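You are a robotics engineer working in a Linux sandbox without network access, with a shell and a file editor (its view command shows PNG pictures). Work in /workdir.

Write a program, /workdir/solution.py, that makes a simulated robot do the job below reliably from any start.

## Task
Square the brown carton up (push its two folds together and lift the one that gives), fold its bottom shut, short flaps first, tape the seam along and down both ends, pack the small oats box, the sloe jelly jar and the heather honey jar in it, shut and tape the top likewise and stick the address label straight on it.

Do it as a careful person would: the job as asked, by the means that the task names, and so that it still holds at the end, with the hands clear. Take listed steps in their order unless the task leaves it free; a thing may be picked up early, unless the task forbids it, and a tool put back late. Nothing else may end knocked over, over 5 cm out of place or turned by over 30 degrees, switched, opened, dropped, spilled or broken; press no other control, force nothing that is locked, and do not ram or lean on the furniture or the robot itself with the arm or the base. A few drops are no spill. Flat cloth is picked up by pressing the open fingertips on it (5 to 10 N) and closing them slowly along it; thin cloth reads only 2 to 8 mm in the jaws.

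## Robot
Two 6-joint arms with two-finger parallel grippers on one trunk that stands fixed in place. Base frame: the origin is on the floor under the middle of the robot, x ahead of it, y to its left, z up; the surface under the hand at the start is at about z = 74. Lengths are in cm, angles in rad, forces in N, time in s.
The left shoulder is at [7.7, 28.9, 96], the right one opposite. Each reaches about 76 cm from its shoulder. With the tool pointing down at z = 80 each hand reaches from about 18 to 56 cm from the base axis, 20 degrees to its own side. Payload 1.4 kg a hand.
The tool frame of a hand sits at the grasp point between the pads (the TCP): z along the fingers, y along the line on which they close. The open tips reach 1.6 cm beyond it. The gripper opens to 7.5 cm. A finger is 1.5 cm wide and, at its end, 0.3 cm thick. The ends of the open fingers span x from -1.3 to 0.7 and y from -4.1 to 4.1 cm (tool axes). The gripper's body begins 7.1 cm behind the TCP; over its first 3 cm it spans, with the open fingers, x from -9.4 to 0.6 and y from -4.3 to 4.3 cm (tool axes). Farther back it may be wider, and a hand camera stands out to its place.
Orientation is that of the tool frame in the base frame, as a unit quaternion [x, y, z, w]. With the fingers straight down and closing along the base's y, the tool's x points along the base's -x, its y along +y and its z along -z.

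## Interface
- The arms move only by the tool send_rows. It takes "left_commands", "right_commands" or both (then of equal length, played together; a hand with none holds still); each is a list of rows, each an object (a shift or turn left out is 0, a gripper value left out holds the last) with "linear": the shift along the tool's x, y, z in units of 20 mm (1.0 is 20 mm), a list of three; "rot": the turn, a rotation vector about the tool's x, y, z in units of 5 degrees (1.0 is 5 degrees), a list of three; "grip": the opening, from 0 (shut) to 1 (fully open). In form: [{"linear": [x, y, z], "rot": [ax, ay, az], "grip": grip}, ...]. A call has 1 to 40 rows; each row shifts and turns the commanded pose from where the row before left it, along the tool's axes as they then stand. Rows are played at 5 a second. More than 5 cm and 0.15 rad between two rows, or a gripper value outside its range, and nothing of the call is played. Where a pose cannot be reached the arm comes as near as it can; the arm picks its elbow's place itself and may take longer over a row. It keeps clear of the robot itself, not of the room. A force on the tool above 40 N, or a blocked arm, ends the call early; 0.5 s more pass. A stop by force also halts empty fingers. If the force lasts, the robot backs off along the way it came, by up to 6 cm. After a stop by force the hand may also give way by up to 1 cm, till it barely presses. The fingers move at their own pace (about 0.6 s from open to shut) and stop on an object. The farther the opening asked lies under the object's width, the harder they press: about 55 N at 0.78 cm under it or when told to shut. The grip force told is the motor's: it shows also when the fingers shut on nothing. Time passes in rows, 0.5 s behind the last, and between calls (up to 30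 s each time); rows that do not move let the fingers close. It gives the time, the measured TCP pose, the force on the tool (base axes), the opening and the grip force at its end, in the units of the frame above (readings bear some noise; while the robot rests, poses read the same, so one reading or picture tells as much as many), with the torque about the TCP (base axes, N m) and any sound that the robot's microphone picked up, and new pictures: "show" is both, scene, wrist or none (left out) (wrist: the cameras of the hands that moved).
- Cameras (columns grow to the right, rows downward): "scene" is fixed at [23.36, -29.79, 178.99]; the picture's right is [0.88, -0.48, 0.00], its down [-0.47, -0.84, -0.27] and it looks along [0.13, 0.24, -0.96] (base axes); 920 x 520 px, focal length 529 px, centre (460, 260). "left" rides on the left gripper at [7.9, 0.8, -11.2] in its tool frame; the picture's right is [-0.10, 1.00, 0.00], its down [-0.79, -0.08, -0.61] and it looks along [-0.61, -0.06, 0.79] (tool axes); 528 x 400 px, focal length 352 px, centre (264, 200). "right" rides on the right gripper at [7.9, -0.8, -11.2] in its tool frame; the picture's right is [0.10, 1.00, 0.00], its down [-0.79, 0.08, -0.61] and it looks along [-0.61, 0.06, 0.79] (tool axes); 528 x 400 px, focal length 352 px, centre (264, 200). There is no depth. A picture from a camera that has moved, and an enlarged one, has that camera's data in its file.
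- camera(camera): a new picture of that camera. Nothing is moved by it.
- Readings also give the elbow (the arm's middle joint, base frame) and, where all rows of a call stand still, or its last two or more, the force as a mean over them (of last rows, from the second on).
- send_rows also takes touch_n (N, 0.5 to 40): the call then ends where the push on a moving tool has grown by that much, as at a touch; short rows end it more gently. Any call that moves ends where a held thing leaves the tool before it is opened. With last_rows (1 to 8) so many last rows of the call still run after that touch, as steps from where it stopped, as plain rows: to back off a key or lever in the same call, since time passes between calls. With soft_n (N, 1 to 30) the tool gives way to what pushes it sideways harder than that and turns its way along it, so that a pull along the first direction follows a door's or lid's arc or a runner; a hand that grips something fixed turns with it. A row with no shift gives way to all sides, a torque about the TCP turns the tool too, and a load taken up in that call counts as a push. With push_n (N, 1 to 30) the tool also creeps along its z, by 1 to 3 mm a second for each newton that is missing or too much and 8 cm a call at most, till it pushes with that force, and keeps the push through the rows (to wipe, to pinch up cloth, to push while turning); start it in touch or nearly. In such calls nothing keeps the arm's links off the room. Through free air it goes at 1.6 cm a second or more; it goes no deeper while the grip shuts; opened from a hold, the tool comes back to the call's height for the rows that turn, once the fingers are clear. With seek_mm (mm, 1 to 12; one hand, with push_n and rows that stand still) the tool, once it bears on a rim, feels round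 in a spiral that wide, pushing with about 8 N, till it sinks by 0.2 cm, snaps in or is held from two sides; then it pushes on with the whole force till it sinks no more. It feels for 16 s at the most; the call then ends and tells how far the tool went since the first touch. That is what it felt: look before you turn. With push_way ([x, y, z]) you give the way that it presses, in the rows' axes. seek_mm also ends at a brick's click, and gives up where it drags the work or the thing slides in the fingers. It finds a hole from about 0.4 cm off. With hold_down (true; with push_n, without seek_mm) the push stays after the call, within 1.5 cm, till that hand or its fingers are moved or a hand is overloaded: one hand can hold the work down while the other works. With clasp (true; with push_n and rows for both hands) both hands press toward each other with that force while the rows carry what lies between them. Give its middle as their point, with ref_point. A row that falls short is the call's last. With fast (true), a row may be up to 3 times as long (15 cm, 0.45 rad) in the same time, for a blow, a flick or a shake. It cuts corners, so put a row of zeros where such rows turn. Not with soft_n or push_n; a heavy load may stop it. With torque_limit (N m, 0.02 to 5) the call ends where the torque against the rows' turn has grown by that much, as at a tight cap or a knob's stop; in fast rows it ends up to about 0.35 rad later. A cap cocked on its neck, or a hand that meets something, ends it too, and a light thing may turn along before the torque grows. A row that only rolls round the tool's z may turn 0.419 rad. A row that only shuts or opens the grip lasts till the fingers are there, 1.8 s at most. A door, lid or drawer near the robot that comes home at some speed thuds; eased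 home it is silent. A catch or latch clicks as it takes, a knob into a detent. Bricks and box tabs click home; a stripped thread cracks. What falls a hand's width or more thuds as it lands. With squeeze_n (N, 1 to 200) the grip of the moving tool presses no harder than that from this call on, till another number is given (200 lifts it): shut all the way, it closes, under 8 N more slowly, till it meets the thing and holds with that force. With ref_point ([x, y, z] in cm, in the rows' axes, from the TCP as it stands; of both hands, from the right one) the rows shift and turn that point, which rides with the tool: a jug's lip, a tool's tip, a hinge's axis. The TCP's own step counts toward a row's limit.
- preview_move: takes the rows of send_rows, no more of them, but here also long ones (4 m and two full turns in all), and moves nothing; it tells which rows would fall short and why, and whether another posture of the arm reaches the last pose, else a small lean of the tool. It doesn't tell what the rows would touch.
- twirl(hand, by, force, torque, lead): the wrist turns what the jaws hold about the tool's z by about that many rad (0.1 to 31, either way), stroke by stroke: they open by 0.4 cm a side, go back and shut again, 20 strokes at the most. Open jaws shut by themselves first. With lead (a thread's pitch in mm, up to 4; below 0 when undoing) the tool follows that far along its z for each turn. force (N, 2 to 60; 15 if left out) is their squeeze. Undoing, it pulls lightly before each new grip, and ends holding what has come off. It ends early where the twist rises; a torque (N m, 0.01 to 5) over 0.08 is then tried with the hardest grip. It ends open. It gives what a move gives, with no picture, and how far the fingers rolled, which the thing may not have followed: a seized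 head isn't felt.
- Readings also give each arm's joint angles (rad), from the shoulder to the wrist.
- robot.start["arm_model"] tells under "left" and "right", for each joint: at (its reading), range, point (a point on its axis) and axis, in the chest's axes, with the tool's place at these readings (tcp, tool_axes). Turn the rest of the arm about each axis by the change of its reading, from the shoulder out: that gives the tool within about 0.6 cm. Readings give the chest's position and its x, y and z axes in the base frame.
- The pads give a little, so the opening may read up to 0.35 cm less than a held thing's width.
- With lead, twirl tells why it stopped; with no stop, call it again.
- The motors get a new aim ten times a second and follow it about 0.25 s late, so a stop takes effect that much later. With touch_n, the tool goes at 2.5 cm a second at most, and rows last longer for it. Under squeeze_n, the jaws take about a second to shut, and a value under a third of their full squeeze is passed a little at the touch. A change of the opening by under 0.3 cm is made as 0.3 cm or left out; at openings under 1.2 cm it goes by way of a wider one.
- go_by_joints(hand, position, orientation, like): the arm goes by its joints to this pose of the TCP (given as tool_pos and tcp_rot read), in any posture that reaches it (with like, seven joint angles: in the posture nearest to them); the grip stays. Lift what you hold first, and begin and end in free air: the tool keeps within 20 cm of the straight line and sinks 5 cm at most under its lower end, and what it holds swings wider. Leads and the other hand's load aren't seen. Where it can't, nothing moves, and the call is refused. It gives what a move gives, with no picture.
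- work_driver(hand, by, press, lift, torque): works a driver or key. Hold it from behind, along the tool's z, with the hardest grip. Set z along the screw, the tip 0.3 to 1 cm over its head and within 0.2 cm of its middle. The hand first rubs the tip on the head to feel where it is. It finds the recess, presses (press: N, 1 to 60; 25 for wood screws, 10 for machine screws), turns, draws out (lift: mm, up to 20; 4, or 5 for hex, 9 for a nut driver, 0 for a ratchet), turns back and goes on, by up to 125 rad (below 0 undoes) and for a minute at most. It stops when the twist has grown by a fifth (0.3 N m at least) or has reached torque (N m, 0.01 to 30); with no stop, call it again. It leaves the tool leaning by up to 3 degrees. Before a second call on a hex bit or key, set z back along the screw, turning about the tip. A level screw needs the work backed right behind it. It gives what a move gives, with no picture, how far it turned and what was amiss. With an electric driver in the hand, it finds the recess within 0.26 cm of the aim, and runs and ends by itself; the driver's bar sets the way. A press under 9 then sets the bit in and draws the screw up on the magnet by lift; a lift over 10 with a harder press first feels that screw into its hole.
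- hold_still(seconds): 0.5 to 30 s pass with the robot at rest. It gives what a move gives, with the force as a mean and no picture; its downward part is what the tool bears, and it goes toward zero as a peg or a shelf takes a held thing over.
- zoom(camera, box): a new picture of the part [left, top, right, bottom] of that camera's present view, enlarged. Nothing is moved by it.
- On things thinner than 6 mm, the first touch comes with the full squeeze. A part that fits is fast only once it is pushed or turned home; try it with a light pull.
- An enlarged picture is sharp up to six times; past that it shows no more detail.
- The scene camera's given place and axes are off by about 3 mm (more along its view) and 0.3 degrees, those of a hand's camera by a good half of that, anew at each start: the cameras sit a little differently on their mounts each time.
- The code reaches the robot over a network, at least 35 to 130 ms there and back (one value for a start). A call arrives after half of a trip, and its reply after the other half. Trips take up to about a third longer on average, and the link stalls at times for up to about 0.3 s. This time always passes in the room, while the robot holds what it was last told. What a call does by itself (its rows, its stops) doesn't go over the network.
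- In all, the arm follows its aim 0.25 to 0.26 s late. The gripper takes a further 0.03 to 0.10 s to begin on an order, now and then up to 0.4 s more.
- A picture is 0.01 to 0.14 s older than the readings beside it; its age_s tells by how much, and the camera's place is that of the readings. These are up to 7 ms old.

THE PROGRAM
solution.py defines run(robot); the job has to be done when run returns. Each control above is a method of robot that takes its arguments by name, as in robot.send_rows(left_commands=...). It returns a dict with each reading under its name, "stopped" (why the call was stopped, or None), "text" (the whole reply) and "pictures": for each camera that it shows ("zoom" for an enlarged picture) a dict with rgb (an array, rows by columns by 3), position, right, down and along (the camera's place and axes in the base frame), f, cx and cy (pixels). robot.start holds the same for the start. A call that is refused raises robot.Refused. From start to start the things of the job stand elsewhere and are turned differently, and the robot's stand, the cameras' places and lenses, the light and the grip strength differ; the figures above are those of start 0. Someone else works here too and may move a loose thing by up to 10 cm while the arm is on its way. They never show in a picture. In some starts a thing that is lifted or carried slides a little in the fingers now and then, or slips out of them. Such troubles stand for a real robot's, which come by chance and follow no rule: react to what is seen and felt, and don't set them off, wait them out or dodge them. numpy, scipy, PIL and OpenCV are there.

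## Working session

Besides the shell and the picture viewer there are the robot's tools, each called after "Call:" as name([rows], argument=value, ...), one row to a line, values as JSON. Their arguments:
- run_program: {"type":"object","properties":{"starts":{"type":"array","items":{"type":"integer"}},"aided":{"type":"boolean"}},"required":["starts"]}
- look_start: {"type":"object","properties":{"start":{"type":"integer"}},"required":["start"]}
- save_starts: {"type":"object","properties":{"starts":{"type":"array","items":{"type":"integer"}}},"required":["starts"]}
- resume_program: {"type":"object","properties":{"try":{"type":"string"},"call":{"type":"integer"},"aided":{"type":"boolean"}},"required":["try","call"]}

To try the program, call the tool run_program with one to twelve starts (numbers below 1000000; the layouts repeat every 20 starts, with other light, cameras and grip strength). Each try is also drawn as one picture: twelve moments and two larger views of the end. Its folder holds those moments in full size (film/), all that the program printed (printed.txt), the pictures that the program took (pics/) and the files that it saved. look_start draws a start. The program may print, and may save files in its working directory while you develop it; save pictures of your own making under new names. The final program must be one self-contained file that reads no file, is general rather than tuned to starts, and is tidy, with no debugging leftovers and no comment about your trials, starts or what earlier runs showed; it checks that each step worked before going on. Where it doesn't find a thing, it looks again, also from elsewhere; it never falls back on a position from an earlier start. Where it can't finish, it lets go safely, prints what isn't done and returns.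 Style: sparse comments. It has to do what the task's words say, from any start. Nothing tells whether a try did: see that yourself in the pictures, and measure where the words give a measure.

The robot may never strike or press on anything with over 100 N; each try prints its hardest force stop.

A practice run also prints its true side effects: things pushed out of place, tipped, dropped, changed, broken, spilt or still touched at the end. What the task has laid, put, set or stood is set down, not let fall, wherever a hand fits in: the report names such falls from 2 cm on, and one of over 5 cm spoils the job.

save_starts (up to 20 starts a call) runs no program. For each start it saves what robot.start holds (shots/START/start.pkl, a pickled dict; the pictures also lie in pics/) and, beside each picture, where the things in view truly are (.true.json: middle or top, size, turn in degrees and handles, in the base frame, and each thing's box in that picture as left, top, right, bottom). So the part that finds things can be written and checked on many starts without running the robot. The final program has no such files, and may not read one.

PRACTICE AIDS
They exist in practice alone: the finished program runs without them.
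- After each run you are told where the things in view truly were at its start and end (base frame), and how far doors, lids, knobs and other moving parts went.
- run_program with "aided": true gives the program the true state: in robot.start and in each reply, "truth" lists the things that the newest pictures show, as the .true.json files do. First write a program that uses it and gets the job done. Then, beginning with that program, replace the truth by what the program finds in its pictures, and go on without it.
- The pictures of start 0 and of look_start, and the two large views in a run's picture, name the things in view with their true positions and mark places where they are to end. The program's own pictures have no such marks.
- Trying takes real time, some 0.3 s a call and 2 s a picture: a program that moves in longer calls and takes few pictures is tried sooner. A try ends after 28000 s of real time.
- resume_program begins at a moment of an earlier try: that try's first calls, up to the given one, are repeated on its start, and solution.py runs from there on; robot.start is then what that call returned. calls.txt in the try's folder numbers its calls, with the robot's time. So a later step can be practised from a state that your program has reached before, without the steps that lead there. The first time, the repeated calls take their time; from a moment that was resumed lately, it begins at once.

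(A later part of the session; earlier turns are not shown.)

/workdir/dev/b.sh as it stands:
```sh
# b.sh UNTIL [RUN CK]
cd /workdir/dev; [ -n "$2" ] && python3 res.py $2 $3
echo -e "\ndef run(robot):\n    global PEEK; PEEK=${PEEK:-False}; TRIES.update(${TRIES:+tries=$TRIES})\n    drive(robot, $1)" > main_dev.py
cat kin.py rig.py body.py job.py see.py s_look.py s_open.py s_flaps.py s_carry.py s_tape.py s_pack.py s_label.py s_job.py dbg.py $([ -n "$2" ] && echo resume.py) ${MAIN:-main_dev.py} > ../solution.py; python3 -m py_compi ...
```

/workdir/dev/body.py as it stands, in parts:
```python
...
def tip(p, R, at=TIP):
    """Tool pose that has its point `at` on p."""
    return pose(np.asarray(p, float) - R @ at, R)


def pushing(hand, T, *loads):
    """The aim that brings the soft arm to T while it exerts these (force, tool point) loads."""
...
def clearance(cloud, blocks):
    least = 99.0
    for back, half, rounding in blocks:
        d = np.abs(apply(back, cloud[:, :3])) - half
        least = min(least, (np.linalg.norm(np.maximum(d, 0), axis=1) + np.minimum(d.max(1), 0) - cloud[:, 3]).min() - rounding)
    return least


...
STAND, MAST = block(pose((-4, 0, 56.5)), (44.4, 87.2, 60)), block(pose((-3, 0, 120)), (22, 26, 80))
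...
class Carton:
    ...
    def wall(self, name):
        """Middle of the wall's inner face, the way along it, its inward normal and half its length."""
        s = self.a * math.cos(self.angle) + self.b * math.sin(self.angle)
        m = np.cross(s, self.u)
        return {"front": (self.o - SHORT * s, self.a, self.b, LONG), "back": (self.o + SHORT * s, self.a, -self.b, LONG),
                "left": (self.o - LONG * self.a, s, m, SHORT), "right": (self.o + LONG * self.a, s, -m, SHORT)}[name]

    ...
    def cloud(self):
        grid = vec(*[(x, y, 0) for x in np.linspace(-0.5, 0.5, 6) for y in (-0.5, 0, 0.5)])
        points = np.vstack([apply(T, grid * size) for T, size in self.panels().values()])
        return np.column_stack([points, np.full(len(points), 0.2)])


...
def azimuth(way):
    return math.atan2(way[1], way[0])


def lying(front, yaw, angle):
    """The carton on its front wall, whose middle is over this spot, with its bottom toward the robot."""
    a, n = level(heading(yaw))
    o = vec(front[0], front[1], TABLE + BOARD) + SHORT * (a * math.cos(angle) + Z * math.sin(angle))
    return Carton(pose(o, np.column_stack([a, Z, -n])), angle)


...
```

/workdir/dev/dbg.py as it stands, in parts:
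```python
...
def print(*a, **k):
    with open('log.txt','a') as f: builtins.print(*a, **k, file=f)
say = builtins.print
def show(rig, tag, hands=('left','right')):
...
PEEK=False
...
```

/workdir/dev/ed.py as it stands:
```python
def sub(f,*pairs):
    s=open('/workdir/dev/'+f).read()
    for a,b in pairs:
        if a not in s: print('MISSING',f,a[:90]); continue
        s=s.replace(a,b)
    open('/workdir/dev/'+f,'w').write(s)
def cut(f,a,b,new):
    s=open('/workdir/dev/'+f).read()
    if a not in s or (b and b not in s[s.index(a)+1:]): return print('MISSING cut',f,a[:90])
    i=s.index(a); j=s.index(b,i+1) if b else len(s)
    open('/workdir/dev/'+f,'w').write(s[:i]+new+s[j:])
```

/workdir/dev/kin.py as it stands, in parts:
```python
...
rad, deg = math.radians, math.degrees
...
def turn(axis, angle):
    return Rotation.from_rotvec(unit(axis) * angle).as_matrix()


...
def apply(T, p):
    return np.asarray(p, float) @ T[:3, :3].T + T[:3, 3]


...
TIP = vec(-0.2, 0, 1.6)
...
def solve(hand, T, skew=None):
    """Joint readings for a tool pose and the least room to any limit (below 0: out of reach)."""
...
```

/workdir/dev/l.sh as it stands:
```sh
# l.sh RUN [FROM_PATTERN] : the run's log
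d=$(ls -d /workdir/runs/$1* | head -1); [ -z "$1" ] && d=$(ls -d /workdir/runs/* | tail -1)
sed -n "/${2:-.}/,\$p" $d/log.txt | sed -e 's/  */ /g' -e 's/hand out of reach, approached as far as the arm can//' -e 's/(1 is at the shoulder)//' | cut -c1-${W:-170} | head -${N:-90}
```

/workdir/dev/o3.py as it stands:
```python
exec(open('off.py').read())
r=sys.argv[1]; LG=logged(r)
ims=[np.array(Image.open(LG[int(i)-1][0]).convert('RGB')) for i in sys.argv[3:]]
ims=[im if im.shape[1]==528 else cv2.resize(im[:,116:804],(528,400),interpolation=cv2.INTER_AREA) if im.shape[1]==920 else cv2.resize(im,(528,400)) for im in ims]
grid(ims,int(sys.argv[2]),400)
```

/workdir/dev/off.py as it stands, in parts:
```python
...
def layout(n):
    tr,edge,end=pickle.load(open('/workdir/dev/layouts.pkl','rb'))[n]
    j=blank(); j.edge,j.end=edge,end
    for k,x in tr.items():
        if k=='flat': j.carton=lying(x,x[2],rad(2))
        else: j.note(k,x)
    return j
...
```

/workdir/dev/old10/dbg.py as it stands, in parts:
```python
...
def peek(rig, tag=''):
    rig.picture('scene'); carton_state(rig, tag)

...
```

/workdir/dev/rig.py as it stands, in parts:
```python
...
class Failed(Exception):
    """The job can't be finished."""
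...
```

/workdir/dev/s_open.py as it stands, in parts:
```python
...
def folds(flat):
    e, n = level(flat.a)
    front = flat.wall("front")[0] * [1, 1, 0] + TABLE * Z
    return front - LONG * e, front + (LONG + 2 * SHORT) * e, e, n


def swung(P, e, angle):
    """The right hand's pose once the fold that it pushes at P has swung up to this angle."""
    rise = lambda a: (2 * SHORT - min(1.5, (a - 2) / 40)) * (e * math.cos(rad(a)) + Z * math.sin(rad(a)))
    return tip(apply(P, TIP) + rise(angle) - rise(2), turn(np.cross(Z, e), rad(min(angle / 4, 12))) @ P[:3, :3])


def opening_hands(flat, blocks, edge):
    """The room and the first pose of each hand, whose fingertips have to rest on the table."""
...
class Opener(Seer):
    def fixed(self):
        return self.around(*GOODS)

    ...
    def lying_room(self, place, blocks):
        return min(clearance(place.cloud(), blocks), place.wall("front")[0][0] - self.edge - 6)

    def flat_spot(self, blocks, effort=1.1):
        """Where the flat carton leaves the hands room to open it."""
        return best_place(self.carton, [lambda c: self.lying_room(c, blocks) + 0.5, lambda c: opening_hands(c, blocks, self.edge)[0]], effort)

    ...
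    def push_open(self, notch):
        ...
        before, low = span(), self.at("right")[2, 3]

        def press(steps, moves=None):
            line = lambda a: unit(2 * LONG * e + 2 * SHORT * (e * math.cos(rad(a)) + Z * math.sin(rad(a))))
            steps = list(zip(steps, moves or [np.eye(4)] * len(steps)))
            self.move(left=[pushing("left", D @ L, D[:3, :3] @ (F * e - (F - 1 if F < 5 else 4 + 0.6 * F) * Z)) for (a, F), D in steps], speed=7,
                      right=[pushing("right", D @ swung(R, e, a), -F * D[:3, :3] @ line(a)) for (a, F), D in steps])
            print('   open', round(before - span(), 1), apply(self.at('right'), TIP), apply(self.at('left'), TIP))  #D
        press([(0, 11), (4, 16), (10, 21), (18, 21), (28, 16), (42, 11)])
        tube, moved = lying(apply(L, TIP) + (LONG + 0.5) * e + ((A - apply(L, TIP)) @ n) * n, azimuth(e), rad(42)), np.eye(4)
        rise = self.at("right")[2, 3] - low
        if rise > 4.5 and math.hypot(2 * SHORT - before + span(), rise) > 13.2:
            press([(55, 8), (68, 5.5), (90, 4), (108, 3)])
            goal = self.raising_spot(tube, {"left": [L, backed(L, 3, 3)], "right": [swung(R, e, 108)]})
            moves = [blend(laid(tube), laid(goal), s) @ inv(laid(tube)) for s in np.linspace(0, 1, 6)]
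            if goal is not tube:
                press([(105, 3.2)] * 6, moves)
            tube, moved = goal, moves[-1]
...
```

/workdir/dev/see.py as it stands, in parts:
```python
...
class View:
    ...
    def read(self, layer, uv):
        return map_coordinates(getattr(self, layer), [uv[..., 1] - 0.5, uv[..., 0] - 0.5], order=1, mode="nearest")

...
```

```bash
cd /workdir/dev && N=20 W=150 ./l.sh 140_start82 "ck 1"; echo; N=200 W=130 ./l.sh 140_start87 "ck 2" | grep -v "look#\|touch\|table" | head -48
```

```text
-- ck 1 call 28 real 56
== prepare () t49
 look#21 sl [0.71] d0.32 o[ 35.2 -21. 74.6] yaw-87 th2 err[-0.6 -0.4] 0 th-0 flaps nan 0 nan -0 / -0 0 0 -0
 look#24 slr [0.61] d0.13 o[ 35.2 -21. 74.6] yaw-87 th2 err[-0.7 0. ] 0 th-1 flaps nan 0 0 -0 / 0 0 -0 -0
 sites [ 38. -13.] [35. -9.] 12.5 45.0
 place 0.4 [33. -7.5] -90 False
 move sloe [21.08 11.94 0. ] [27. 17.5 -1.05]
 take sloe 2.0
 found sloe k0 0.69 true[22.2 13.4 77.1] yaw87.0 tilt0 err[-1. -0.] -0
 [67.3] gripped | l [21. 13.3 79.2] e[0.1 0. 0.1] r0.3 F[0 0 2] w5.13
 in hand sloe [ 0.02 0. -0.05] [-0. -0. -0.] 0.79
 found sloe k0 0.71 true[28.4 17.5 77.1] yaw27.0 tilt0 err[-1.1 -0.1] -0
 move honey [35.25 7.15 0. ] [32. 27.5 -0.35]
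 take honey 2.0
 found honey k0 0.69 true[35.9 7. 77.1] yaw-150.0 tilt0 err[-0.8 -0.1] -0
 [85.8] gripped | l [34.5 7.2 79.1] e[ 0. -0. 0.4] r0.4 F[-3 -1 1] w5.16
 in hand honey [-0.25 0.02 -0.03] [ 0. 0. -0.] 0.45
FAILED the honey was not found again

-- ck 2 call 53 real 86
== open_up () t74
 place 0.6 [ 30.5 -20. ] -108 False
 drag 3.7 [-0.23 -0.11 -0.97] [ 30.5 -20. ] -108
 [84.2] pressed | r [ 36. -23.9 77.1] e[ 0.1 -0.1 1.6] r0.2 F[ 0 -1 6] w7.49
 [86.7] slid | r [ 27.4 -27.4 77.1] e[1.5 0.3 0.9] r2.5 F[ 6 3 11] w7.49
 place 2.0 [ 29.16 -20.43] -106 True
 open 1.6 [ 22.82 -43. 80.58] [32.2 -7.45 73.78]
 open 20.1 [ 27.7 -25.72 86.83] [32.71 -8.16 73.95]
 place 0.4 [ 40.5 -22.5] -90 False
 open 21.3 [ 40.49 -30.01 87.03] [ 40.03 -12.11 74.14]
 wide search 0.71776277 0.1129849138573087
== open_up () t120
 place 2.0 [ 30.43 -21.23] -112 True
 place 2.0 [ 30.43 -21.23] -112 True
 open 7.4 [ 23.16 -37.78 84.37] [34.52 -8.84 73.77]
== open_up () t141
 place 2.0 [ 31.01 -19.74] -111 True
 place 2.0 [ 31.01 -19.74] -111 True
 ! stop 151.3 out of reach ["right : row 3 (row 3: the arm would meet the robot's body; short by 0.6 cm and 0.017 rad)"]
 open 0.4 [ 21.61 -42.91 74.7 ] [35.12 -7.34 73.81]
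== open_up () t157
 place 1.8 [ 31.08 -18.83] -113 True
 place 1.8 [ 31.08 -18.83] -113 True
 ! stop 165.4 out of reach ["right : row 3 (row 3: the arm would meet the robot's body; short by 0.6 cm and 0.017 rad)"]
 ! stop 166.2 out of reach ["right : row 1 (row 1: the arm would meet the robot's body; short by 0.9 cm and 0.035 rad)"]
 ! stop 166.9 out of reach ["right : row 1 (row 1: the arm would meet the robot's body; short by 1.1 cm and 0.035 rad)"]
 open 0.1 [ 23.98 -43.45 74.98] [35.12 -8.32 74.43]
== open_up () t173
 place 1.9 [ 30.72 -19.22] -113 True
 place 1.9 [ 30.72 -19.22] -113 True
 ! stop 186.4 stopped in row 13 (right hand): the arm was blocked; the commanded pose is now the measured one []
 AMISS stopped in row 13 (right hand): the arm was blocked; the commanded pose is now the measured one
== open_up () t192
 place 1.9 [ 28.3 -24.67] -107 True
 place 1.9 [ 28.3 -24.67] -107 True
 open 1.7 [ 22.47 -46.78 80.62] [ 31.8 -11.63 73.8 ]
 open 19.5 [ 26.99 -29.72 87.26] [ 32.37 -11.98 73.92]
 place 0.4 [ 40.5 -22.5] -90 False
 open 21.1 [ 40.71 -30.15 87.55] [ 39.98 -12.17 74.51]
 wide search 0.65645325 0.11328576615621709
== open_up () t222
 place 1.7 [ 29.58 -23.36] -108 True
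 place 1.7 [ 29.58 -23.36] -108 True
 open 1.7 [ 23.25 -45.98 80.8 ] [ 33.05 -10.46 73.74]
 open 19.7 [ 28.03 -28.92 87.19] [ 33.61 -10.96 73.89]
 place 0.4 [ 40.5 -22.5] -90 False
 open 21.0 [ 40.45 -30.55 87.82] [ 39.83 -11.97 74.44]
```

```bash
cd /workdir/dev && cat s_label.py; N=24 W=150 ./l.sh 140_start90 "ck 19"; N=24 W=150 ./l.sh 140_start91 "ck 19"
```

```text
# ---------------------------------------------------------------- the label

LABEL, NIP, DROOP, PATCH = vec(11.4, 7.6, 0.02), 1.5, rad(40), -2.6


def nipping(p, way):
    return tip(p, axes(way * math.cos(rad(30)) - Z * math.sin(rad(30)), x=np.cross(way, Z)))


class Labeller(Packer):
    def take_label(self):
        def grasp(x):
            way = heading(x[2])
            return nipping(apply(on_table(x), (NIP - LABEL[0] / 2, 0, 7.5)), way), way
        for _ in range(4):
            before = self.places["label"]
            T, way = grasp(before)
            near = pose(Z - 4 * way) @ T
            self.travel(left=ease("left", backed(near, 0, 3)), grips={"left": 5.0})
            self.go("left", near, speed=8)
            self.settle("left", near, tries=1)
            self.find("label", "left")
            if np.abs((self.places["label"] - before) * (1, 1, 10)).max() < 2:
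                break
            self.rise(5, ["left"])
        T, way = grasp(self.places["label"])
        self.go("left", pose(-2.5 * way) @ T, grip=3.0, speed=5)
        self.go("left", T, speed=4)
        self.settle("left", T, tries=1, within=0.4)
        self.jaws("left", 0, squeeze_n=20)
        show(self, 'nipped', ('left',))  #D
        T = self.at("left")
        self.go("left", [ease("left", pose(up * Z - back * way) @ T) for back, up in ((1, 1.5), (3, 3), (6, 5), (10, 8))], speed=4)

    def label_in_hand(self, way):
        """How far the label reaches beyond the fingertips, how far it lies aside and how it is turned; None if it isn't there."""
        p = apply(self.at("left"), TIP)
        shape = lambda x: [(pose(p + x[3] * Z, turn(Z, azimuth(way)) @ turn(Y, x[4]) @ turn(Z, x[2])) @ pose((x[0] - LABEL[0] / 2, x[1], 0)), LABEL)]
        x, doubt, share = fit(self.views_of(p + 4 * way, 36, []), shape, (LABEL[0] - NIP, 0, 0, 0, DROOP), (0.7, 1, 0.15, 0.3, 0.2), "white", (2, 1.2, 0.7, 0.4))
        print('   label in hand', x, round(share, 2), doubt)  #D
        return x[:3] if share > 0.25 else None

    def lay_label(self):
        """The far end goes down first; a right fingertip holds it while the left hand draws off."""
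        c, top = self.carton, HINGE["front"] + BOARD
        at = lambda a, up, b=0.0: c.o + a * c.a + (b + PATCH) * c.b + (top + up) * Z
        reach, aside, skew = LABEL[0] - NIP, 0.0, 0.0

        def arc(angle):
            way = turn(Z, -skew) @ c.a
            return ease("left", nipping(at(LABEL[0] / 2 - reach * math.cos(rad(angle)), reach * math.sin(rad(angle)) + 0.4, -aside), way))
        self.travel(left=ease("left", backed(arc(45), 0, 4)))
        self.settle("left", ease("left", backed(arc(45), 0, 4)), tries=1)
        seen = self.label_in_hand(level(self.at("left")[:3, 2])[0])
        if seen is None:
            raise Amiss("the label is not in the fingers")
        reach, aside, skew = seen
        c = self.look(hands=["right"], loose=1.0, bend=0.01)
        for angle in (52, 42, 32, 20, 10, 0):
            self.go("left", arc(angle) @ inv(self.at("left")) @ self.aim["left"], speed=4)
        R = leaning(c, "right", 25)
        dab = lambda a, b, up, force=0: pushing("right", touching(at(a, up, b), R, -Z), -force * Z)
        self.travel(right=dab(3.5, 0, 4), grips={"right": 0})
        self.go("right", [dab(3.5, 0, 0.5), dab(3.5, 0, 0, 6), dab(3.5, 0, 1.5), dab(0.5, 0, 1.5), dab(0.5, 0, 0, 6)], speed=5)
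        self.go("left", backed(self.aim["left"], 0, 0.5), grip=1.3, rest=3)
        self.go("left", [pose(up * Z - back * c.a) @ self.aim["left"] for back, up in ((4, 0), (9, 4))], speed=4)
        self.park("left")
        way = [dab(0.5, 0, 1.5)]
        for a, b in ((-2, 0), (-4.6, -2.4), (-4.6, 2.4), (0, 2.4), (0, -2.4), (4.6, -2.4), (4.6, 2.4)):
            way += [dab(a, b, 1.8), dab(a, b, 0, 6), dab(a, b, 1.8)]
        self.go("right", way + [dab(4.6, 2.4, 5)], speed=7)
        self.park("right")

    def label_on_top(self):
        """The label's place on the carton's top and its turn from the seam, or None."""
        c = self.look(bend=0.01)
        shape = lambda x: [(c.T @ pose((x[0], x[1], HINGE["front"] + BOARD), turn(Z, x[2])), LABEL)]
        x, _, share = fit(self.views, shape, (0, PATCH, 0), (3, 3, 0.3), "white")
        print('   label on top', x, round(share, 2))  #D
        return x if share > 0.35 else None
-- ck 19 call 686 real 1699
== label () t1016
 look#293 slr [0.59] d0.11 o[ 34.1 -14.7 79.2] yaw-85 th92 err[0.3 0.2] 0 th0 flaps 90 90 90 91 / 90 90 90 90
 found label k0 0.58 true[51.8 -4. 81.5] yaw-71.0 tilt0 err[0.5 0.5] 0
 [1034.0] nipped | l [48.4 -7.1 85.7] e[ 1.7 -3.6 8. ] r16.4 F[-6 3 14] w0.00
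 label in hand [9.9 0. 0. 0. 0.7] 0.0 [0.7 1. 0.15 0.3 0.2 ]
 AMISS the label is not in the fingers
== label () t1050
 look#299 slr [0.58] d0.13 o[ 36.6 -14. 79.2] yaw-97 th92 err[0.4 0.3] 0 th-0 flaps 90 90 90 91 / 90 90 90 90
 found label k0 0.58 true[51.8 -4. 81.5] yaw-71.0 tilt0 err[0.5 0.5] 0
 [1067.7] nipped | l [48.1 -7.6 85.6] e[ 1.3 -4.1 8.1] r16.3 F[-9 2 15] w0.00
 label in hand [9.9 0. 0. 0. 0.7] 0.0 [0.7 1. 0.15 0.3 0.2 ]
 AMISS the label is not in the fingers
== label () t1084
 look#305 slr [0.58] d0.09 o[ 36.7 -14.1 79.2] yaw-96 th92 err[0.4 0.2] 0 th-0 flaps 90 90 90 91 / 90 90 90 90
 found label k0 0.57 true[51.8 -4. 81.5] yaw-71.0 tilt0 err[0.5 0.5] 0
 [1102.3] nipped | l [48. -7.4 85.6] e[ 1.2 -3.9 8. ] r15.9 F[-9 4 16] w0.00
 label in hand [9.9 0. 0. 0. 0.7] 0.0 [0.7 1. 0.15 0.3 0.2 ]
 AMISS the label is not in the fingers
== label () t1119
 look#311 slr [0.64] d0.10 o[ 36.7 -14.1 79.2] yaw-96 th92 err[0.3 0.2] 0 th0 flaps 90 90 90 91 / 90 90 90 90
 found label k0 0.58 true[51.8 -4. 81.5] yaw-71.0 tilt0 err[0.5 0.5] 0
 [1135.8] nipped | l [48. -7.4 85.6] e[ 1.2 -3.9 8. ] r15.6 F[-10 3 15] w0.00
 label in hand [9.9 0. 0. 0. 0.7] 0.0 [0.7 1. 0.15 0.3 0.2 ]
-- ck 19 call 1103 real 2865
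== label () t1551
 look#477 slr [0.52] d0.10 o[37.2 -1. 79.1] yaw-72 th92 err[ 0.6 -0.1] 1 th0 flaps 90 90 90 92 / 90 90 90 90
 found label k0 0.35 true[56.8 24.7 81.5] yaw-103.0 tilt0 err[ 1.1 -0.2] -0
 [1566.0] nipped | l [52.7 25.6 82.4] e[0.2 0. 0.1] r1.2 F[-2 1 0] w0.03
 label in hand [10.06 0.26 0.02 0.05 0.67] 0.94 [0.45 0.14 0.02 0.29 0.03]
 look#483 slr [0.58] d0.14 o[37.2 -1. 79.1] yaw-72 th92 err[ 0.5 -0.2] 1 th0 flaps 90 90 90 92 / 90 90 90 90
 look#486 slr [0.31] d0.11 o[37.1 -0.8 79.1] yaw-72 th92 err[-0.2 -0.4] 1 th1 flaps 90 90 90 92 / 90 90 90 90
 look#489 slr [0.35] d0.10 o[37.1 -0.8 79.1] yaw-72 th92 err[-0.2 -0.4] 1 th1 flaps 90 90 90 92 / 90 90 90 90
 wide search 0.3082076 0.10789281558113091
 look#495 slr [0.31] d0.10 o[37.1 -0.8 79.1] yaw-72 th92 err[ 0.2 -0.1] 2 th0 flaps 90 90 90 92 / 90 90 90 90
 AMISS the carton is not where or as it should be
 ! stop 1626.7 out of reach ["right : row 1 (row 1: the arm can't take that pose from this posture; short by 0.6 cm and 0.017 rad"]
 ! stop 1629.2 out of reach ["right : row 1 (row 1: the arm can't take that pose from this posture; short by 1.8 cm and 0.052 rad"]
 ! stop 1630.0 out of reach ["right : row 1 (row 1: the arm would meet the robot's body; short by 0.7 cm and 0.017 rad)"]
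 ! stop 1631.4 out of reach ["right : row 1 (row 1: the arm would meet the robot's body; short by 0.7 cm and 0.087 rad)"]
 ! stop 1635.9 out of reach ['right : row 8 (row 8: joint 4 at its end ; short by 0.3 cm and 0.14 rad)']
== label () t1639
 look#498 slr [0.48] d0.10 o[37.1 -0.8 79.1] yaw-72 th92 err[ 0.2 -0.2] 3 th2 flaps 90 90 90 92 / 90 90 90 90
FAILED the label was not found again
```

```bash
cd /workdir/dev && cat > t10.py <<'E'
exec(open('off.py').read())
j=layout(7)
for x,y,k in ((29.2,-20.4,-106),(30,-21,-112),(33,-7.5,-90),(31,-22,-102),(38.6,-14,-80),(39.6,-16.6,-102),(38,-21,-75),(48,-12,-85),(40.5,-22.5,-90)):
    c=lying((x,y),rad(k),rad(2)); A,C,e,n=folds(c)
    room,L,R=opening_hands(c,[],14)
    out=[]
    for a in (4,18,28):
      for extra in (0,10):
        T=swung(R,e,a); T=tip(apply(T,TIP),turn(n,rad(extra))@T[:3,:3])
        P=pushing('right',T,-2*e); d=(P-T)[:3,3]/2; 
        out.append(8.2/np.linalg.norm(d))
    P=pushing('left',L,2*e-2*Z)
    print(x,y,k,'lean',round(deg(math.acos(-R[2,2]))),'x.n',round(R[:3,0]@n),'Fmax',np.round(out,1),'left',round(8.2/np.linalg.norm((P-L)[:3,3]/2),1),solve('right',R)[0].round(1))
E
python3 t10.py; grep -h "^   open" ../runs/140_start{80,81,84,86,89,90,91,92,94,96}/log.txt | awk 'NR%1==0' | tr -s ' ' | cut -c1-50 | paste - - | head -14; for s in 80 81 84 86 89 90 91 92 94 96; do grep -c "== open_up" ../runs/140_start$s/log.txt; done | tr '\n' ' '
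```

```text
29.2 -20.4 -106 lean 27 x.n -1 Fmax [14.1 15.3 15.1 16.6 15.9 17.7] left 26.3 [-0.9  0.7  1.9  0.8  1.2 -0.7]
30 -21 -112 lean 27 x.n -1 Fmax [14.4 15.4 15.3 16.8 16.2 17.9] left 21.4 [-1.   0.7  2.   0.8  1.2 -0.7]
33 -7.5 -90 lean 27 x.n -1 Fmax [16.6 17.4 17.4 18.7 18.3 19.8] left 36.6 [-0.4  0.7  2.   0.7  1.2 -0.5]
31 -22 -102 lean 27 x.n -1 Fmax [13.6 14.9 14.6 16.2 15.4 17.2] left 26.5 [-0.9  0.7  1.8  0.9  1.2 -0.8]
38.6 -14 -80 lean 27 x.n -1 Fmax [14.1 21.3 14.9  5.6 15.4  3.9] left 33.7 [-0.4  1.1  1.1  1.2  1.2 -0.7]
39.6 -16.6 -102 lean 27 x.n -1 Fmax [15.9 16.9 16.7 18.1 17.5 19.1] left 20.3 [-0.7  0.8  1.7  0.8  1.2 -0.5]
38 -21 -75 lean 20 x.n -1 Fmax [12.7  2.8 13.4  2.  20.9  1.7] left 33.4 [-0.5  1.2  1.   1.3  1.3 -0.8]
48 -12 -85 lean 20 x.n -1 Fmax [13.9 14.7 14.4 18.6 14.8  9.3] left 23.5 [-0.3  1.1  1.   1.2  1.3 -0.5]
40.5 -22.5 -90 lean 20 x.n -1 Fmax [13.3 14.3 13.9 11.5 14.4  5.8] left 25.2 [-0.6  1.1  1.1  1.2  1.3 -0.6]
 open 3.6 [ 34.48 -37.98 82.34] [41.57 -4.06 73.64	 open 18.7 [ 38.18 -22.51 87.57] [42.27 -3.35 73.6
 open 19.0 [ 41.51 -23.03 87.04] [43.15 -3.61 73.6	 open 3.7 [ 37.26 -42.13 82.47] [32.61 -6.72 74.05
 open 15.0 [ 34.7 -30.49 89.01] [32.57 -6.19 74.06	 open 12.5 [ 35.15 -33.11 88.86] [32.75 -6.27 73.8
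 open 2.9 [ 42.8 -37.58 81.79] [33.3 -3.14 74.2 ]	 open 17.7 [ 40.37 -22.48 86.51] [33.62 -2.52 74.2
 open 1.8 [ 31.38 -28.45 80.82] [32.77 7.51 73.83]	 open 18.7 [ 31.86 -11.11 87.17] [32.79 7.92 73.87
 open 17.1 [ 43.36 -17.13 87.12] [39.72 3.58 73.9 	 open 3.9 [ 38.05 -39.68 82.35] [36.4 -4.63 74.1 ]
 open 19.5 [ 34.62 -24.22 86.25] [36.38 -4.52 74.1	 open 1.6 [ 23.34 -47.7 80.42] [ 32.49 -13.67 73.6
 open 14.9 [ 29.85 -32.03 88.98] [ 33.98 -10.46 73	 open 19.2 [ 36.07 -36.84 87.18] [ 34.54 -18.19 73
 open 3.3 [ 48.66 -20.79 81.39] [38.02 12.57 73.64	 open 18.6 [45.25 -5.54 87.17] [38.18 12.95 73.68]
 open 3.4 [ 44.41 -35.89 82.17] [38.78 -1.8 73.8 ]	 open 19.2 [ 40.62 -20.26 86.61] [38.86 -1.54 73.8
 open 2.9 [ 42.38 -34.59 81.82] [42.76 0.64 73.8 ]	 open 18.2 [ 44.1 -18.66 87.26] [43.23 1.36 73.87]
 open 2.8 [ 44.01 -36.73 81.69] [41.96 -1.65 73.98	 open 18.7 [ 43.1 -20.62 86.87] [42.08 -1.44 74.05
1 1 1 1 1 1 1 1 1 1 
```

```bash
cd /workdir/dev && cat > p1.py <<'E'
from ed import *
sub('s_open.py',
('''        press([(0, 11), (4, 16), (10, 21), (18, 21), (28, 16), (42, 11)])
''','''        if PEEK:  #D
            for st in [(0, 11), (4, 16), (10, 21), (18, 21), (28, 21), (42, 19), (55, 12)]: press([st]); self.peek(); show(self, str(st), ('right',))  #D
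            raise Failed('x')  #D
        press([(0, 11), (4, 16), (10, 21), (18, 21), (28, 16), (42, 11)])
'''))
E
python3 p1.py; PEEK=True TRIES=1 ./b.sh 3 140_start87 2
```

```text
140_start87 call 53
built
```

Call:
resume_program(try="140_start87", call=53, aided=true)

```text
start 87: the program ran to its end; ended at 111 s after 50 calls; force stops 0; side effects: none; picture: runs/141_start87/film.png
truly, at the start (base frame, cm): brown carton middle [38.3, -16.7, 74.2], turned -110.0 degrees; small oats box middle [46.3, 27.3, 75.8], turned 80.0 degrees; brown carton inside top [34.1, -15.2, 81.8], turned -110.0 degrees; sloe jelly jar middle [28.2, 15.1, 77.1], turned -118.0 degrees; heather honey jar middle [23.0, 27.1, 77.1], turned 69.0 degrees; address label middle [45.1, 9.6, 81.5], turned -124.0 degrees; brown carton left bottom flap middle [31.5, -10.5, 74.8], turned to 0.0 degrees (shut 90.0, open 0.0); brown carton front bottom flap middle [29.9, -13.7, 74.2], turned to 0.0 degrees (shut 90.0, open 0.0); label feeder middle [47.3, 8.1, 77.7], turned -124.0 degrees; brown carton left wall middle [39.5, -13.4, 74.8], turned to 2.0 degrees (shut 90.0, open 0.0); brown carton back bottom flap middle [24.8, -27.8, 75.1], turned to 0.0 degrees (shut 90.0, open 0.0); brown carton left top flap middle [47.5, -16.3, 74.8], turned to 0.0 degrees (shut 90.0, open 0.0); brown carton back wall middle [33.2, -30.8, 75.1], turned to 178.0 degrees (shut 90.0, open 0.0); brown carton front top flap middle [46.6, -19.7, 74.2], turned to 0.0 degrees (shut 90.0, open 0.0); brown carton back top flap middle [41.6, -33.8, 75.1], turned to 0.0 degrees (shut 90.0, open 0.0)
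truly, at the end (base frame, cm): brown carton middle [29.6, -23.3, 74.2], turned -109.0 degrees; small oats box middle [46.3, 27.3, 75.8], turned 80.0 degrees; brown carton inside top [25.4, -21.8, 81.9], turned -109.0 degrees; sloe jelly jar middle [28.2, 15.1, 77.1], turned -118.0 degrees; heather honey jar middle [25.5, 27.3, 77.1], turned 72.0 degrees; address label middle [45.1, 9.6, 81.5], turned -124.0 degrees; brown carton left wall middle [30.7, -19.9, 74.8], turned to 2.1 degrees (shut 90.0, open 0.0); brown carton left bottom flap middle [22.7, -17.2, 74.9], turned to -1.2 degrees (shut 90.0, open 0.0); brown carton back wall middle [24.7, -37.4, 75.1], turned to 177.9 degrees (shut 90.0, open 0.0); brown carton left top flap middle [38.8, -22.7, 74.8], turned to 0.0 degrees (shut 90.0, open 0.0); brown carton front bottom flap middle [21.2, -20.4, 74.2], turned to 1.0 degrees (shut 90.0, open 0.0); brown carton back bottom flap middle [16.3, -34.5, 75.1], turned to 0.7 degrees (shut 90.0, open 0.0); brown carton back top flap middle [33.1, -40.3, 75.1], turned to 0.0 degrees (shut 90.0, open 0.0); brown carton front top flap middle [38.0, -26.1, 74.2], turned to 0.2 degrees (shut 90.0, open 0.0); label feeder middle [47.3, 8.1, 77.7], turned -124.0 degrees; red tape gun middle [43.5, -52.5, 76.9], turned 24.0 degrees
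truly, parts that move: brown carton left bottom flap turns from 90 (shut) to 0 (open) degrees: 0 at the start, -1.2 to 0 on the way, -1.2 at the end; brown carton front bottom flap turns from 90 (shut) to 0 (open) degrees: 0 at the start, 0 to 1.1 on the way, 1 at the end; brown carton left wall turns from 90 (shut) to 0 (open) degrees: 2 at the start, 2 to 20 on the way, 2.1 at the end; brown carton back bottom flap turns from 90 (shut) to 0 (open) degrees: 0 at the start, 0 to 0.7 on the way, 0.7 at the end; brown carton left top flap turns from 90 (shut) to 0 (open) degrees: 0 at the start, 0 to 0 on the way, 0 at the end; brown carton back wall turns from 90 (shut) to 0 (open) degrees: 178 at the start, 160 to 178 on the way, 177.9 at the end; brown carton front top flap turns from 90 (shut) to 0 (open) degrees: 0 at the start, 0 to 0.2 on the way, 0.2 at the end; brown carton back top flap turns from 90 (shut) to 0 (open) degrees: 0 at the start, 0 to 0 on the way, 0 at the end
FAILED 2 open the carton x
```

```bash
cd /workdir/dev && N=30 W=150 ./l.sh 141 "table"; python3 o3.py 141 3 $(grep -o "peek#[0-9]*" ../runs/141*/log.txt | cut -c6- | sed -n '1p;4p;6p')
```

```text
 [99.3] table | l [33.9 -6.3 75.2] e[ 0. -0.4 1.1] r1.3 F[-1 1 4] w0.00 | r [ 21.2 -48.3 76. ] e[0.2 0. 1.1] r0.6 F[-1 1 9] w0.96
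 touch 39.8 [ 22.42 -45.57 74.63] [33.55 -7.38 73.76]
 touch 38.1 [ 22.21 -43.71 74.82] [33.55 -7.35 73.74]
 open 0.6 [ 22.45 -43.3 74.83] [33.49 -7.43 73.78]
 peek#14 o[ 28.5 -24.9 74.6] yaw-108 u[-0.95 0.31] th2.1 0 0 0 -0 l[-18.2 -0.9 0.7] r[19.4 0.2 0. ]
 [102.9] (0, 11) | r [ 22. -44. 76.2] e[ 0.4 -4.9 -1.3] r11.9 F[ -4 -15 4] w0.88
 open 0.8 [ 22.94 -43.28 75.05] [33.43 -7.52 73.77]
 peek#17 o[ 28.6 -24.9 74.7] yaw-108 u[-0.95 0.3 ] th2.5 0 nan 0 -0 l[-18. -1. 0.7] r[19.2 0.4 -0.1]
 [104.3] (4, 16) | r [ 22.5 -43.9 76.4] e[ 0.9 -6.9 -3.3] r19.2 F[ -3 -16 -1] w0.86
 open 1.1 [ 23.06 -43.15 76.44] [33.33 -7.63 73.77]
 peek#20 o[ 28.6 -24.9 75.4] yaw-108 u[-0.95 0.3 ] th7.9 0 0 0 -0 l[-17.8 -1.7 0.8] r[19.1 1.1 -0.2]
 [105.5] (10, 21) | r [ 22.6 -43.8 77.8] e[ 0.8 -7.3 -3.7] r21.1 F[ -5 -14 1] w0.86
 open 1.6 [ 23.3 -42.75 78.33] [33.34 -7.63 73.77]
 peek#23 o[ 28.8 -24.7 76.3] yaw-108 u[-0.95 0.3 ] th15.2 0 0 0 -0 l[-17.6 -2.6 0.8] r[18.9 2. -0.2]
 [106.7] (18, 21) | r [ 22.8 -43.5 79.7] e[ 0.6 -7.5 -3.8] r22.1 F[ -4 -16 1] w0.86
 open 2.1 [ 23.57 -42.34 79.64] [33.34 -7.63 73.77]
 peek#26 o[ 28.8 -24.5 76.9] yaw-107 u[-0.95 0.3 ] th20.0 0 nan 0 -1 l[-17.4 -3.2 0.7] r[18.6 2.7 -0.3]
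 [107.9] (28, 21) | r [ 23.1 -43.1 81. ] e[ 0.3 -8. -4.8] r23.9 F[ -6 -19 -2] w0.83
 open 9.2 [ 24.14 -36.76 83.32] [33.14 -9.32 73.83]
 peek#29 o[ 27.3 -30. 74.6] yaw-109 u[-0.95 0.33] th2.1 1 1 -1 -0 l[-21.4 -0.8 1.2] r[7.5 8.7 0.8]
 [109.1] (42, 19) | r [ 23.6 -37.7 84.5] e[ 0.1 -3. -2.7] r11.0 F[ 1 0 -1] w0.99
 open 15.2 [ 24.84 -33.98 86.52] [ 31.92 -12.22 73.85]
 peek#32 o[ 27.2 -30.3 74.6] yaw-109 u[-0.95 0.33] th2.1 1 1 -1 nan l[-18.7 -0.8 1.4] r[ 4.2 11.9 1. ]
 [110.4] (55, 12) | r [ 24.3 -35. 87.6] e[ 0.1 -0.1 0. ] r0.6 F[ 1 -1 1] w0.99
FAILED x
```

View /workdir/pics/z.jpg

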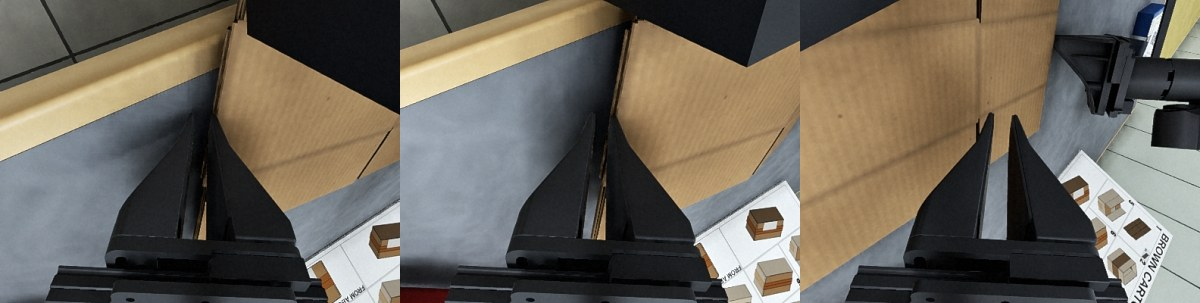

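```bash
cd /workdir/dev && cat > p1.py <<'E'
from ed import *
cut('s_open.py','        if PEEK:  #D\n            for st','        press([(0, 11), (4, 16), (10, 21), (18, 21), (28, 16)','')
sub('s_open.py',
('''        return min(clearance(place.cloud(), blocks), place.wall("front")[0][0] - self.edge - 6)
''','''        """The robot's stand juts out over the table, low enough to stop the rising flaps."""
        return min(clearance(place.cloud(), blocks), clearance(place.cloud(), [STAND]) + 0.5, place.wall("front")[0][0] - self.edge - 6)
'''))
E
python3 p1.py; cat > t10.py <<'E'
exec(open('off.py').read())
for n in range(20):
    j=layout(n); say(n,round(j.edge),j.carton.wall('front')[0][:2].round(),round(deg(azimuth(j.carton.a))),end=' '); j.flat_spot(j.fixed())
E
timeout 550 python3 t10.py; cat s_tape.py
```

```text
0 19 [ 40. -17.] -102    place 2.1 [ 39.6 -16.6] -102 True
1 19 [ 40. -21.] -64    place 0.3 [ 35.5 -22.5] -81 False
2 16 [ 35. -14.] -87    place 0.5 [33.  -7.5] -90 False
3 24 [ 42. -11.] -82    place 0.8 [40.5 -7.5] -81 False
4 16 [ 38. -23.] -79    place 0.4 [ 38. -15.] -72 False
5 13 [ 26. -29.] -81    place 0.2 [ 35.5 -20. ] -81 False
6 18 [29. -5.] -91    place 0.7 [35.5 -2.5] -90 False
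7 19 [ 38. -17.] -110    place -0.4 [ 33.  -17.5] -90 False
8 28 [ 43. -22.] -76    place 0.6 [ 40.5 -20. ] -90 False
9 23 [ 44. -22.] -68    place 0.5 [ 38. -15.] -81 False
10 18 [ 38. -30.] -116    place -0.0 [ 33. -20.] -90 False
11 24 [35. -8.] -86    place 0.0 [33.  0.] -90 False
12 34 [ 49. -14.] -58    place 0.3 [ 45.5 -15. ] -90 False
13 23 [ 40. -20.] -86    place 0.7 [ 40.5 -15. ] -81 False
14 34 [ 52. -16.] -90    place 0.7 [ 43.  -12.5] -90 False
15 29 [ 51. -26.] -74    place 0.3 [ 40.5 -12.5] -81 False
16 34 [ 50. -22.] -79    place 0.5 [ 45.5 -15. ] -90 False
17 24 [ 42. -26.] -90    place 0.6 [ 38.  -22.5] -90 False
18 18 [ 36. -14.] -90    place 0.8 [ 35.5 -10. ] -90 False
19 28 [ 53. -24.] -88    place 0.4 [ 38.  -17.5] -90 False


# ---------------------------------------------------------------- taping

def gun_at(p, way, slope):
    """The gun with its roller at p; its handle leans by `slope` the way that it goes."""
    u, v = -Z * math.cos(rad(slope)) - way * math.sin(rad(slope)), Z * math.sin(rad(slope)) - way * math.cos(rad(slope))
    return tip(p, np.column_stack([u, v, np.cross(u, v)]), ROLLER)


class Taper(Carrier):
    cradle = None

    def wielding(self, gun, force=0 * Z):
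        hold = self.held["right"][1]
        roller = apply(inv(hold), ROLLER)
        return self.bearing("right", ease("right", gun @ hold, roller), (force, roller))

    def take_gun(self):
        """Where the wrist can't turn as far as the handle lies, the jaws turn the gun the rest of the way."""
        about = lambda k: pose(GRIP[:3, 3], turn(Z, rad(k)) @ GRIP[:3, :3])
        self.take("right", "gun", [(abs(k) / 12, about(k)) for k in range(0, 29, 4)], GRIP)
        found = self.taken @ inv(GRIP)
        if self.cradle is None or gap(found, self.cradle)[0] > 2.5:
            self.cradle = found

    def put_gun(self):
        self.put("right", (*self.cradle[:2, 3], azimuth(self.cradle[:3, 0])))

    def roll(self, *steps):
        """Takes the roller through (along, up, slope, force along, force up) steps."""
        c = self.carton
        self.go("right", [self.wielding(gun_at(c.o + a * c.a + u * c.u + self.aside * c.b, -c.a, slope), fa * c.a + fu * c.u) for a, u, slope, fa, fu in steps], speed=4)
        roller = apply(inv(c.T) @ self.at("right") @ inv(self.held["right"][1]), ROLLER)
        self.aside = np.clip(self.aside - 0.6 * roller[1], -1.5, 1.5)
        self.report_gun(roller)  #D
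        return roller

    def stroke(self):
        """Tapes up the right end and along the seam, while the left hand holds the carton till the tape does.
        Pressed against the end, the roller runs over the corner by itself; the left hand leans against it, or the carton would tip."""
        c, top, end = self.carton, HINGE["front"] + BOARD + WHEEL, LONG + BOARD + WHEEL
        low, self.aside = top - WHEEL - 5.8, 0.0
        self.travel(right=ease("right", gun_at(c.o + (end + 6) * c.a + low * c.u, -c.a, -8) @ self.held["right"][1]))
        self.check_hold("right")
        self.carton = self.glance(loose=1.0, bend=0.02) or c
        self.roll((end + 2, low, -8, 0, 0))
        self.go("left", pushing("left", self.pressing, 3.5 * c.a - HOLD * Z), speed=6)
        wall = self.roll((end, low, -8, -5, 0), (end, top - 2.4, -8, -5, 0.5))[0]
        for up in np.arange(top - 1.6, top + 3, 0.7):
            along, _, height = self.roll((end, up, -6, -4.2, 0.5))
            if along < wall - 1.0 and height > top - 1.5:
                break
        top = np.clip(height, top - 1.2, top + 0.4)
        self.roll((min(along, 10), top, -3, -1, -5), (4, top, 5, -1, -6))
        self.lift_off("left")
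        self.park("left")
        self.roll((-8, top, 5, -0.3, -6))
        self.roll((-8, top + 4, 3, 0, 0), (-8, top + 12, 0, 0, 0))

    def taped(self):
        """Whether tape lies down the right end and along the top."""
        c, top = self.carton, HINGE["front"] + BOARD
        views, found = self.views_of(c.o + 5 * c.a, 36), []
        for normal, places in ((c.a, [(LONG + BOARD, top - d) for d in (1, 2, 3)]), (c.u, [(a, top) for a in range(-5, 10, 2)])):
            for a, u in places:
                points = c.o + a * c.a + u * c.u + np.outer((-1.2, 1.2, -5, 5), c.b)
                steps = []
                for view in views:
                    uv, facing = project(view.pic, points), unit(view.eye - points[0]) @ normal
                    if facing > 0.18 and view.clear(uv, (points - view.eye) @ view.pic["along"]).all():
                        warm, gloss = (view.read(layer, uv) @ (0.5, 0.5, -0.5, -0.5) for layer in ("warm", "light"))
                        steps.append(abs(warm) + max(0, gloss))
                found.append(max(steps, default=np.nan))
        print('   tape', np.round(found, 1))  #D
        return np.sum(np.less(found[:3], 0.13)) < 2 and np.sum(np.less(found[3:], 0.13)) < 2


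# ---------------------------------------------------------------- turning the carton

def spinning_hands(carton, spot, by, blocks):
    """Two fingertips that turn the carton from opposite walls as they take it to the spot."""
    states = [carton.but(pose(carton.o + s * (vec(*spot[:2], carton.o[2]) - carton.o), turn(Z, s * by) @ carton.T[:3, :3])) for s in np.linspace(0, 1, 7)]
    plans = []
    for walls in itertools.permutations(HINGE, 2):
        if ACROSS[walls[0]] != walls[1]:
            continue
        rooms, ways = [], {}
        for hand, name in zip(SIDE, walls):
            variants = []
            for roll, tilt, lean in itertools.product((1, -1), (0.2, 0.45, 0.7), (0, 0.45, -0.45)):
                way = []
                for c in states:
                    middle, _, inward, half = c.wall(name)
                    along = np.cross(inward, Z)
                    p = middle + math.copysign(half - 2, by) * along + 2.8 * Z - BOARD * inward
                    way.append((touching(p, axes(tilt * inward + lean * along - Z, x=roll * along), inward), inward))
                cramped = max(0, 1.2 - margin(hand, way[0][0], worked=carton.blocks()))
                variants.append((tilt + abs(lean) + cramped, [T for T, _ in way[::2]], way))
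            room, (cost, _, ways[hand]) = pick(hand, variants, blocks)
            rooms.append(room - cost)
        rooms += [between(balls("left", A), balls("right", B)) - 1.5 for (A, _), (B, _) in zip(*ways.values())]
        plans.append((min(rooms), ways, states[-1]))
    return max(plans, key=lambda plan: plan[0])


def tumbled(carton, spot, s):
    """The carton part of the way through a quarter turn that takes its top away from the robot and its middle to the spot."""
    local = apply(inv(carton.T), carton.cloud()[:, :3])
    middle = (local.min(0) + local.max(0)) / 2
    yaw = turn(Z, s * wrap(FACING - azimuth(carton.a)))
    at = (1 - s) * apply(carton.T, middle) + s * vec(*spot, 0)
    c = carton.but(tip(at, yaw @ turn(carton.a, -s * math.pi / 2) @ carton.T[:3, :3], middle))
    return c.but(pose((TABLE + BOARD / 2 - c.cloud()[:, 2].min()) * Z) @ c.T)


def clasping_hands(carton, spot, blocks):
    """Fingertips on the end walls, which hold only with their broad edge. They turn with the carton as far as they can."""
    parts = np.linspace(0, 1, 7)
    states, pivot = [tumbled(carton, spot, s) for s in parts], (0, -1.5, -1.2) if carton.u[2] > 0.5 else (0, 0, 2.4)
    plans = []
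    for sweep in (90, 75, 60):
        rooms, ways = [], {}
        for hand in SIDE:
            variants = []
            for slope, first, roll in itertools.product((47, 41, 55), range(10, 86, 10), (1, -1)):
                way = []
                for c, s in zip(states, parts):
                    inward, down = SIDE[hand] * c.a, turn(c.a, rad(first - min(sweep, 90 * s))) @ -Z
                    R = axes(math.cos(rad(slope)) * inward + math.sin(rad(slope)) * down, x=roll * np.cross(inward, down))
                    way.append(touching(apply(c.T, pivot) - (LONG + BOARD) * inward, R, inward))
                cramped = max(0, 1.6 - min(margin(hand, way[k], worked=states[k].blocks()) for k in (0, 6)))
                variants.append((abs(slope - 49) / 20 + abs(first - sweep / 2) / 150 + cramped, way, way))
            room, (cost, _, ways[hand]) = pick(hand, variants, blocks, 2.5)
            rooms.append(room - cost)
        plans.append((min(rooms) + sweep / 25, ways, states))
        print('   clasp', sweep, np.round(rooms, 1))  #D
        if min(rooms) > 1.4:
            break
    return max(plans, key=lambda plan: plan[0])[1:]


class Turner(Taper):
    def tumble(self, spot):
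        ways, states = clasping_hands(self.carton, spot, self.around())
        off = lambda h, k, up=0: ease(h, pose(up * Z - 2.5 * SIDE[h] * states[k].a) @ ways[h][k])
        hold = lambda h, k, up, lift: pushing(h, ease(h, backed(ways[h][k], 0, up)), 9 * SIDE[h] * states[k].a + lift * Z)
        self.approach(**{h: off(h, 0, 2) for h in SIDE}, grips=SHUT)
        self.move(**{h: [off(h, 0), ways[h][0], hold(h, 0, 0, 0)] for h in SIDE}, speed=7)
        if PEEK: self.peek()  #D
        self.maybe = [states[-1], self.carton]
        self.move(**{h: [hold(h, k, 1.6, 0.7) for k in range(6)] for h in SIDE}, speed=8, spin=0.4)
        if PEEK: self.peek()  #D
        self.move(**{h: hold(h, 6, -0.6, -1) for h in SIDE}, speed=5)
        if PEEK: self.peek()  #D
        self.move(**{h: [backed(ways[h][6], 0, -0.3), off(h, 6), off(h, 6, 3)] for h in SIDE}, speed=7)
        self.carton = states[-1]
        self.park()

    def spin(self, spot, by):
        """Turns the carton by this angle, or by the part of it that the hands have room for."""
        plans = []
        for part in (1, 0.75, 0.55, 0.35):
            plans.append(spinning_hands(self.carton, spot, part * by, self.around()))
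            if plans[-1][0] > 0.3:
                break
        room, ways, after = max(plans, key=lambda plan: plan[0])
        print('   spin', round(deg(by)), part, round(room, 1))  #D
        self.approach(**{h: ease(h, pose(4 * Z - 2 * way[0][1]) @ way[0][0]) for h, way in ways.items()}, grips=SHUT)
        self.move(**{h: [pose(-2 * way[0][1]) @ way[0][0]] + [pushing(h, T, 0.8 * inward) for T, inward in way] for h, way in ways.items()}, speed=8)
        self.move(**{h: [ease(h, pose(up * Z - 2.5 * way[-1][1]) @ way[-1][0]) for up in (0, 5)] for h, way in ways.items()}, speed=10)
        self.look(after, loose=3.0, bend=0.02)
```

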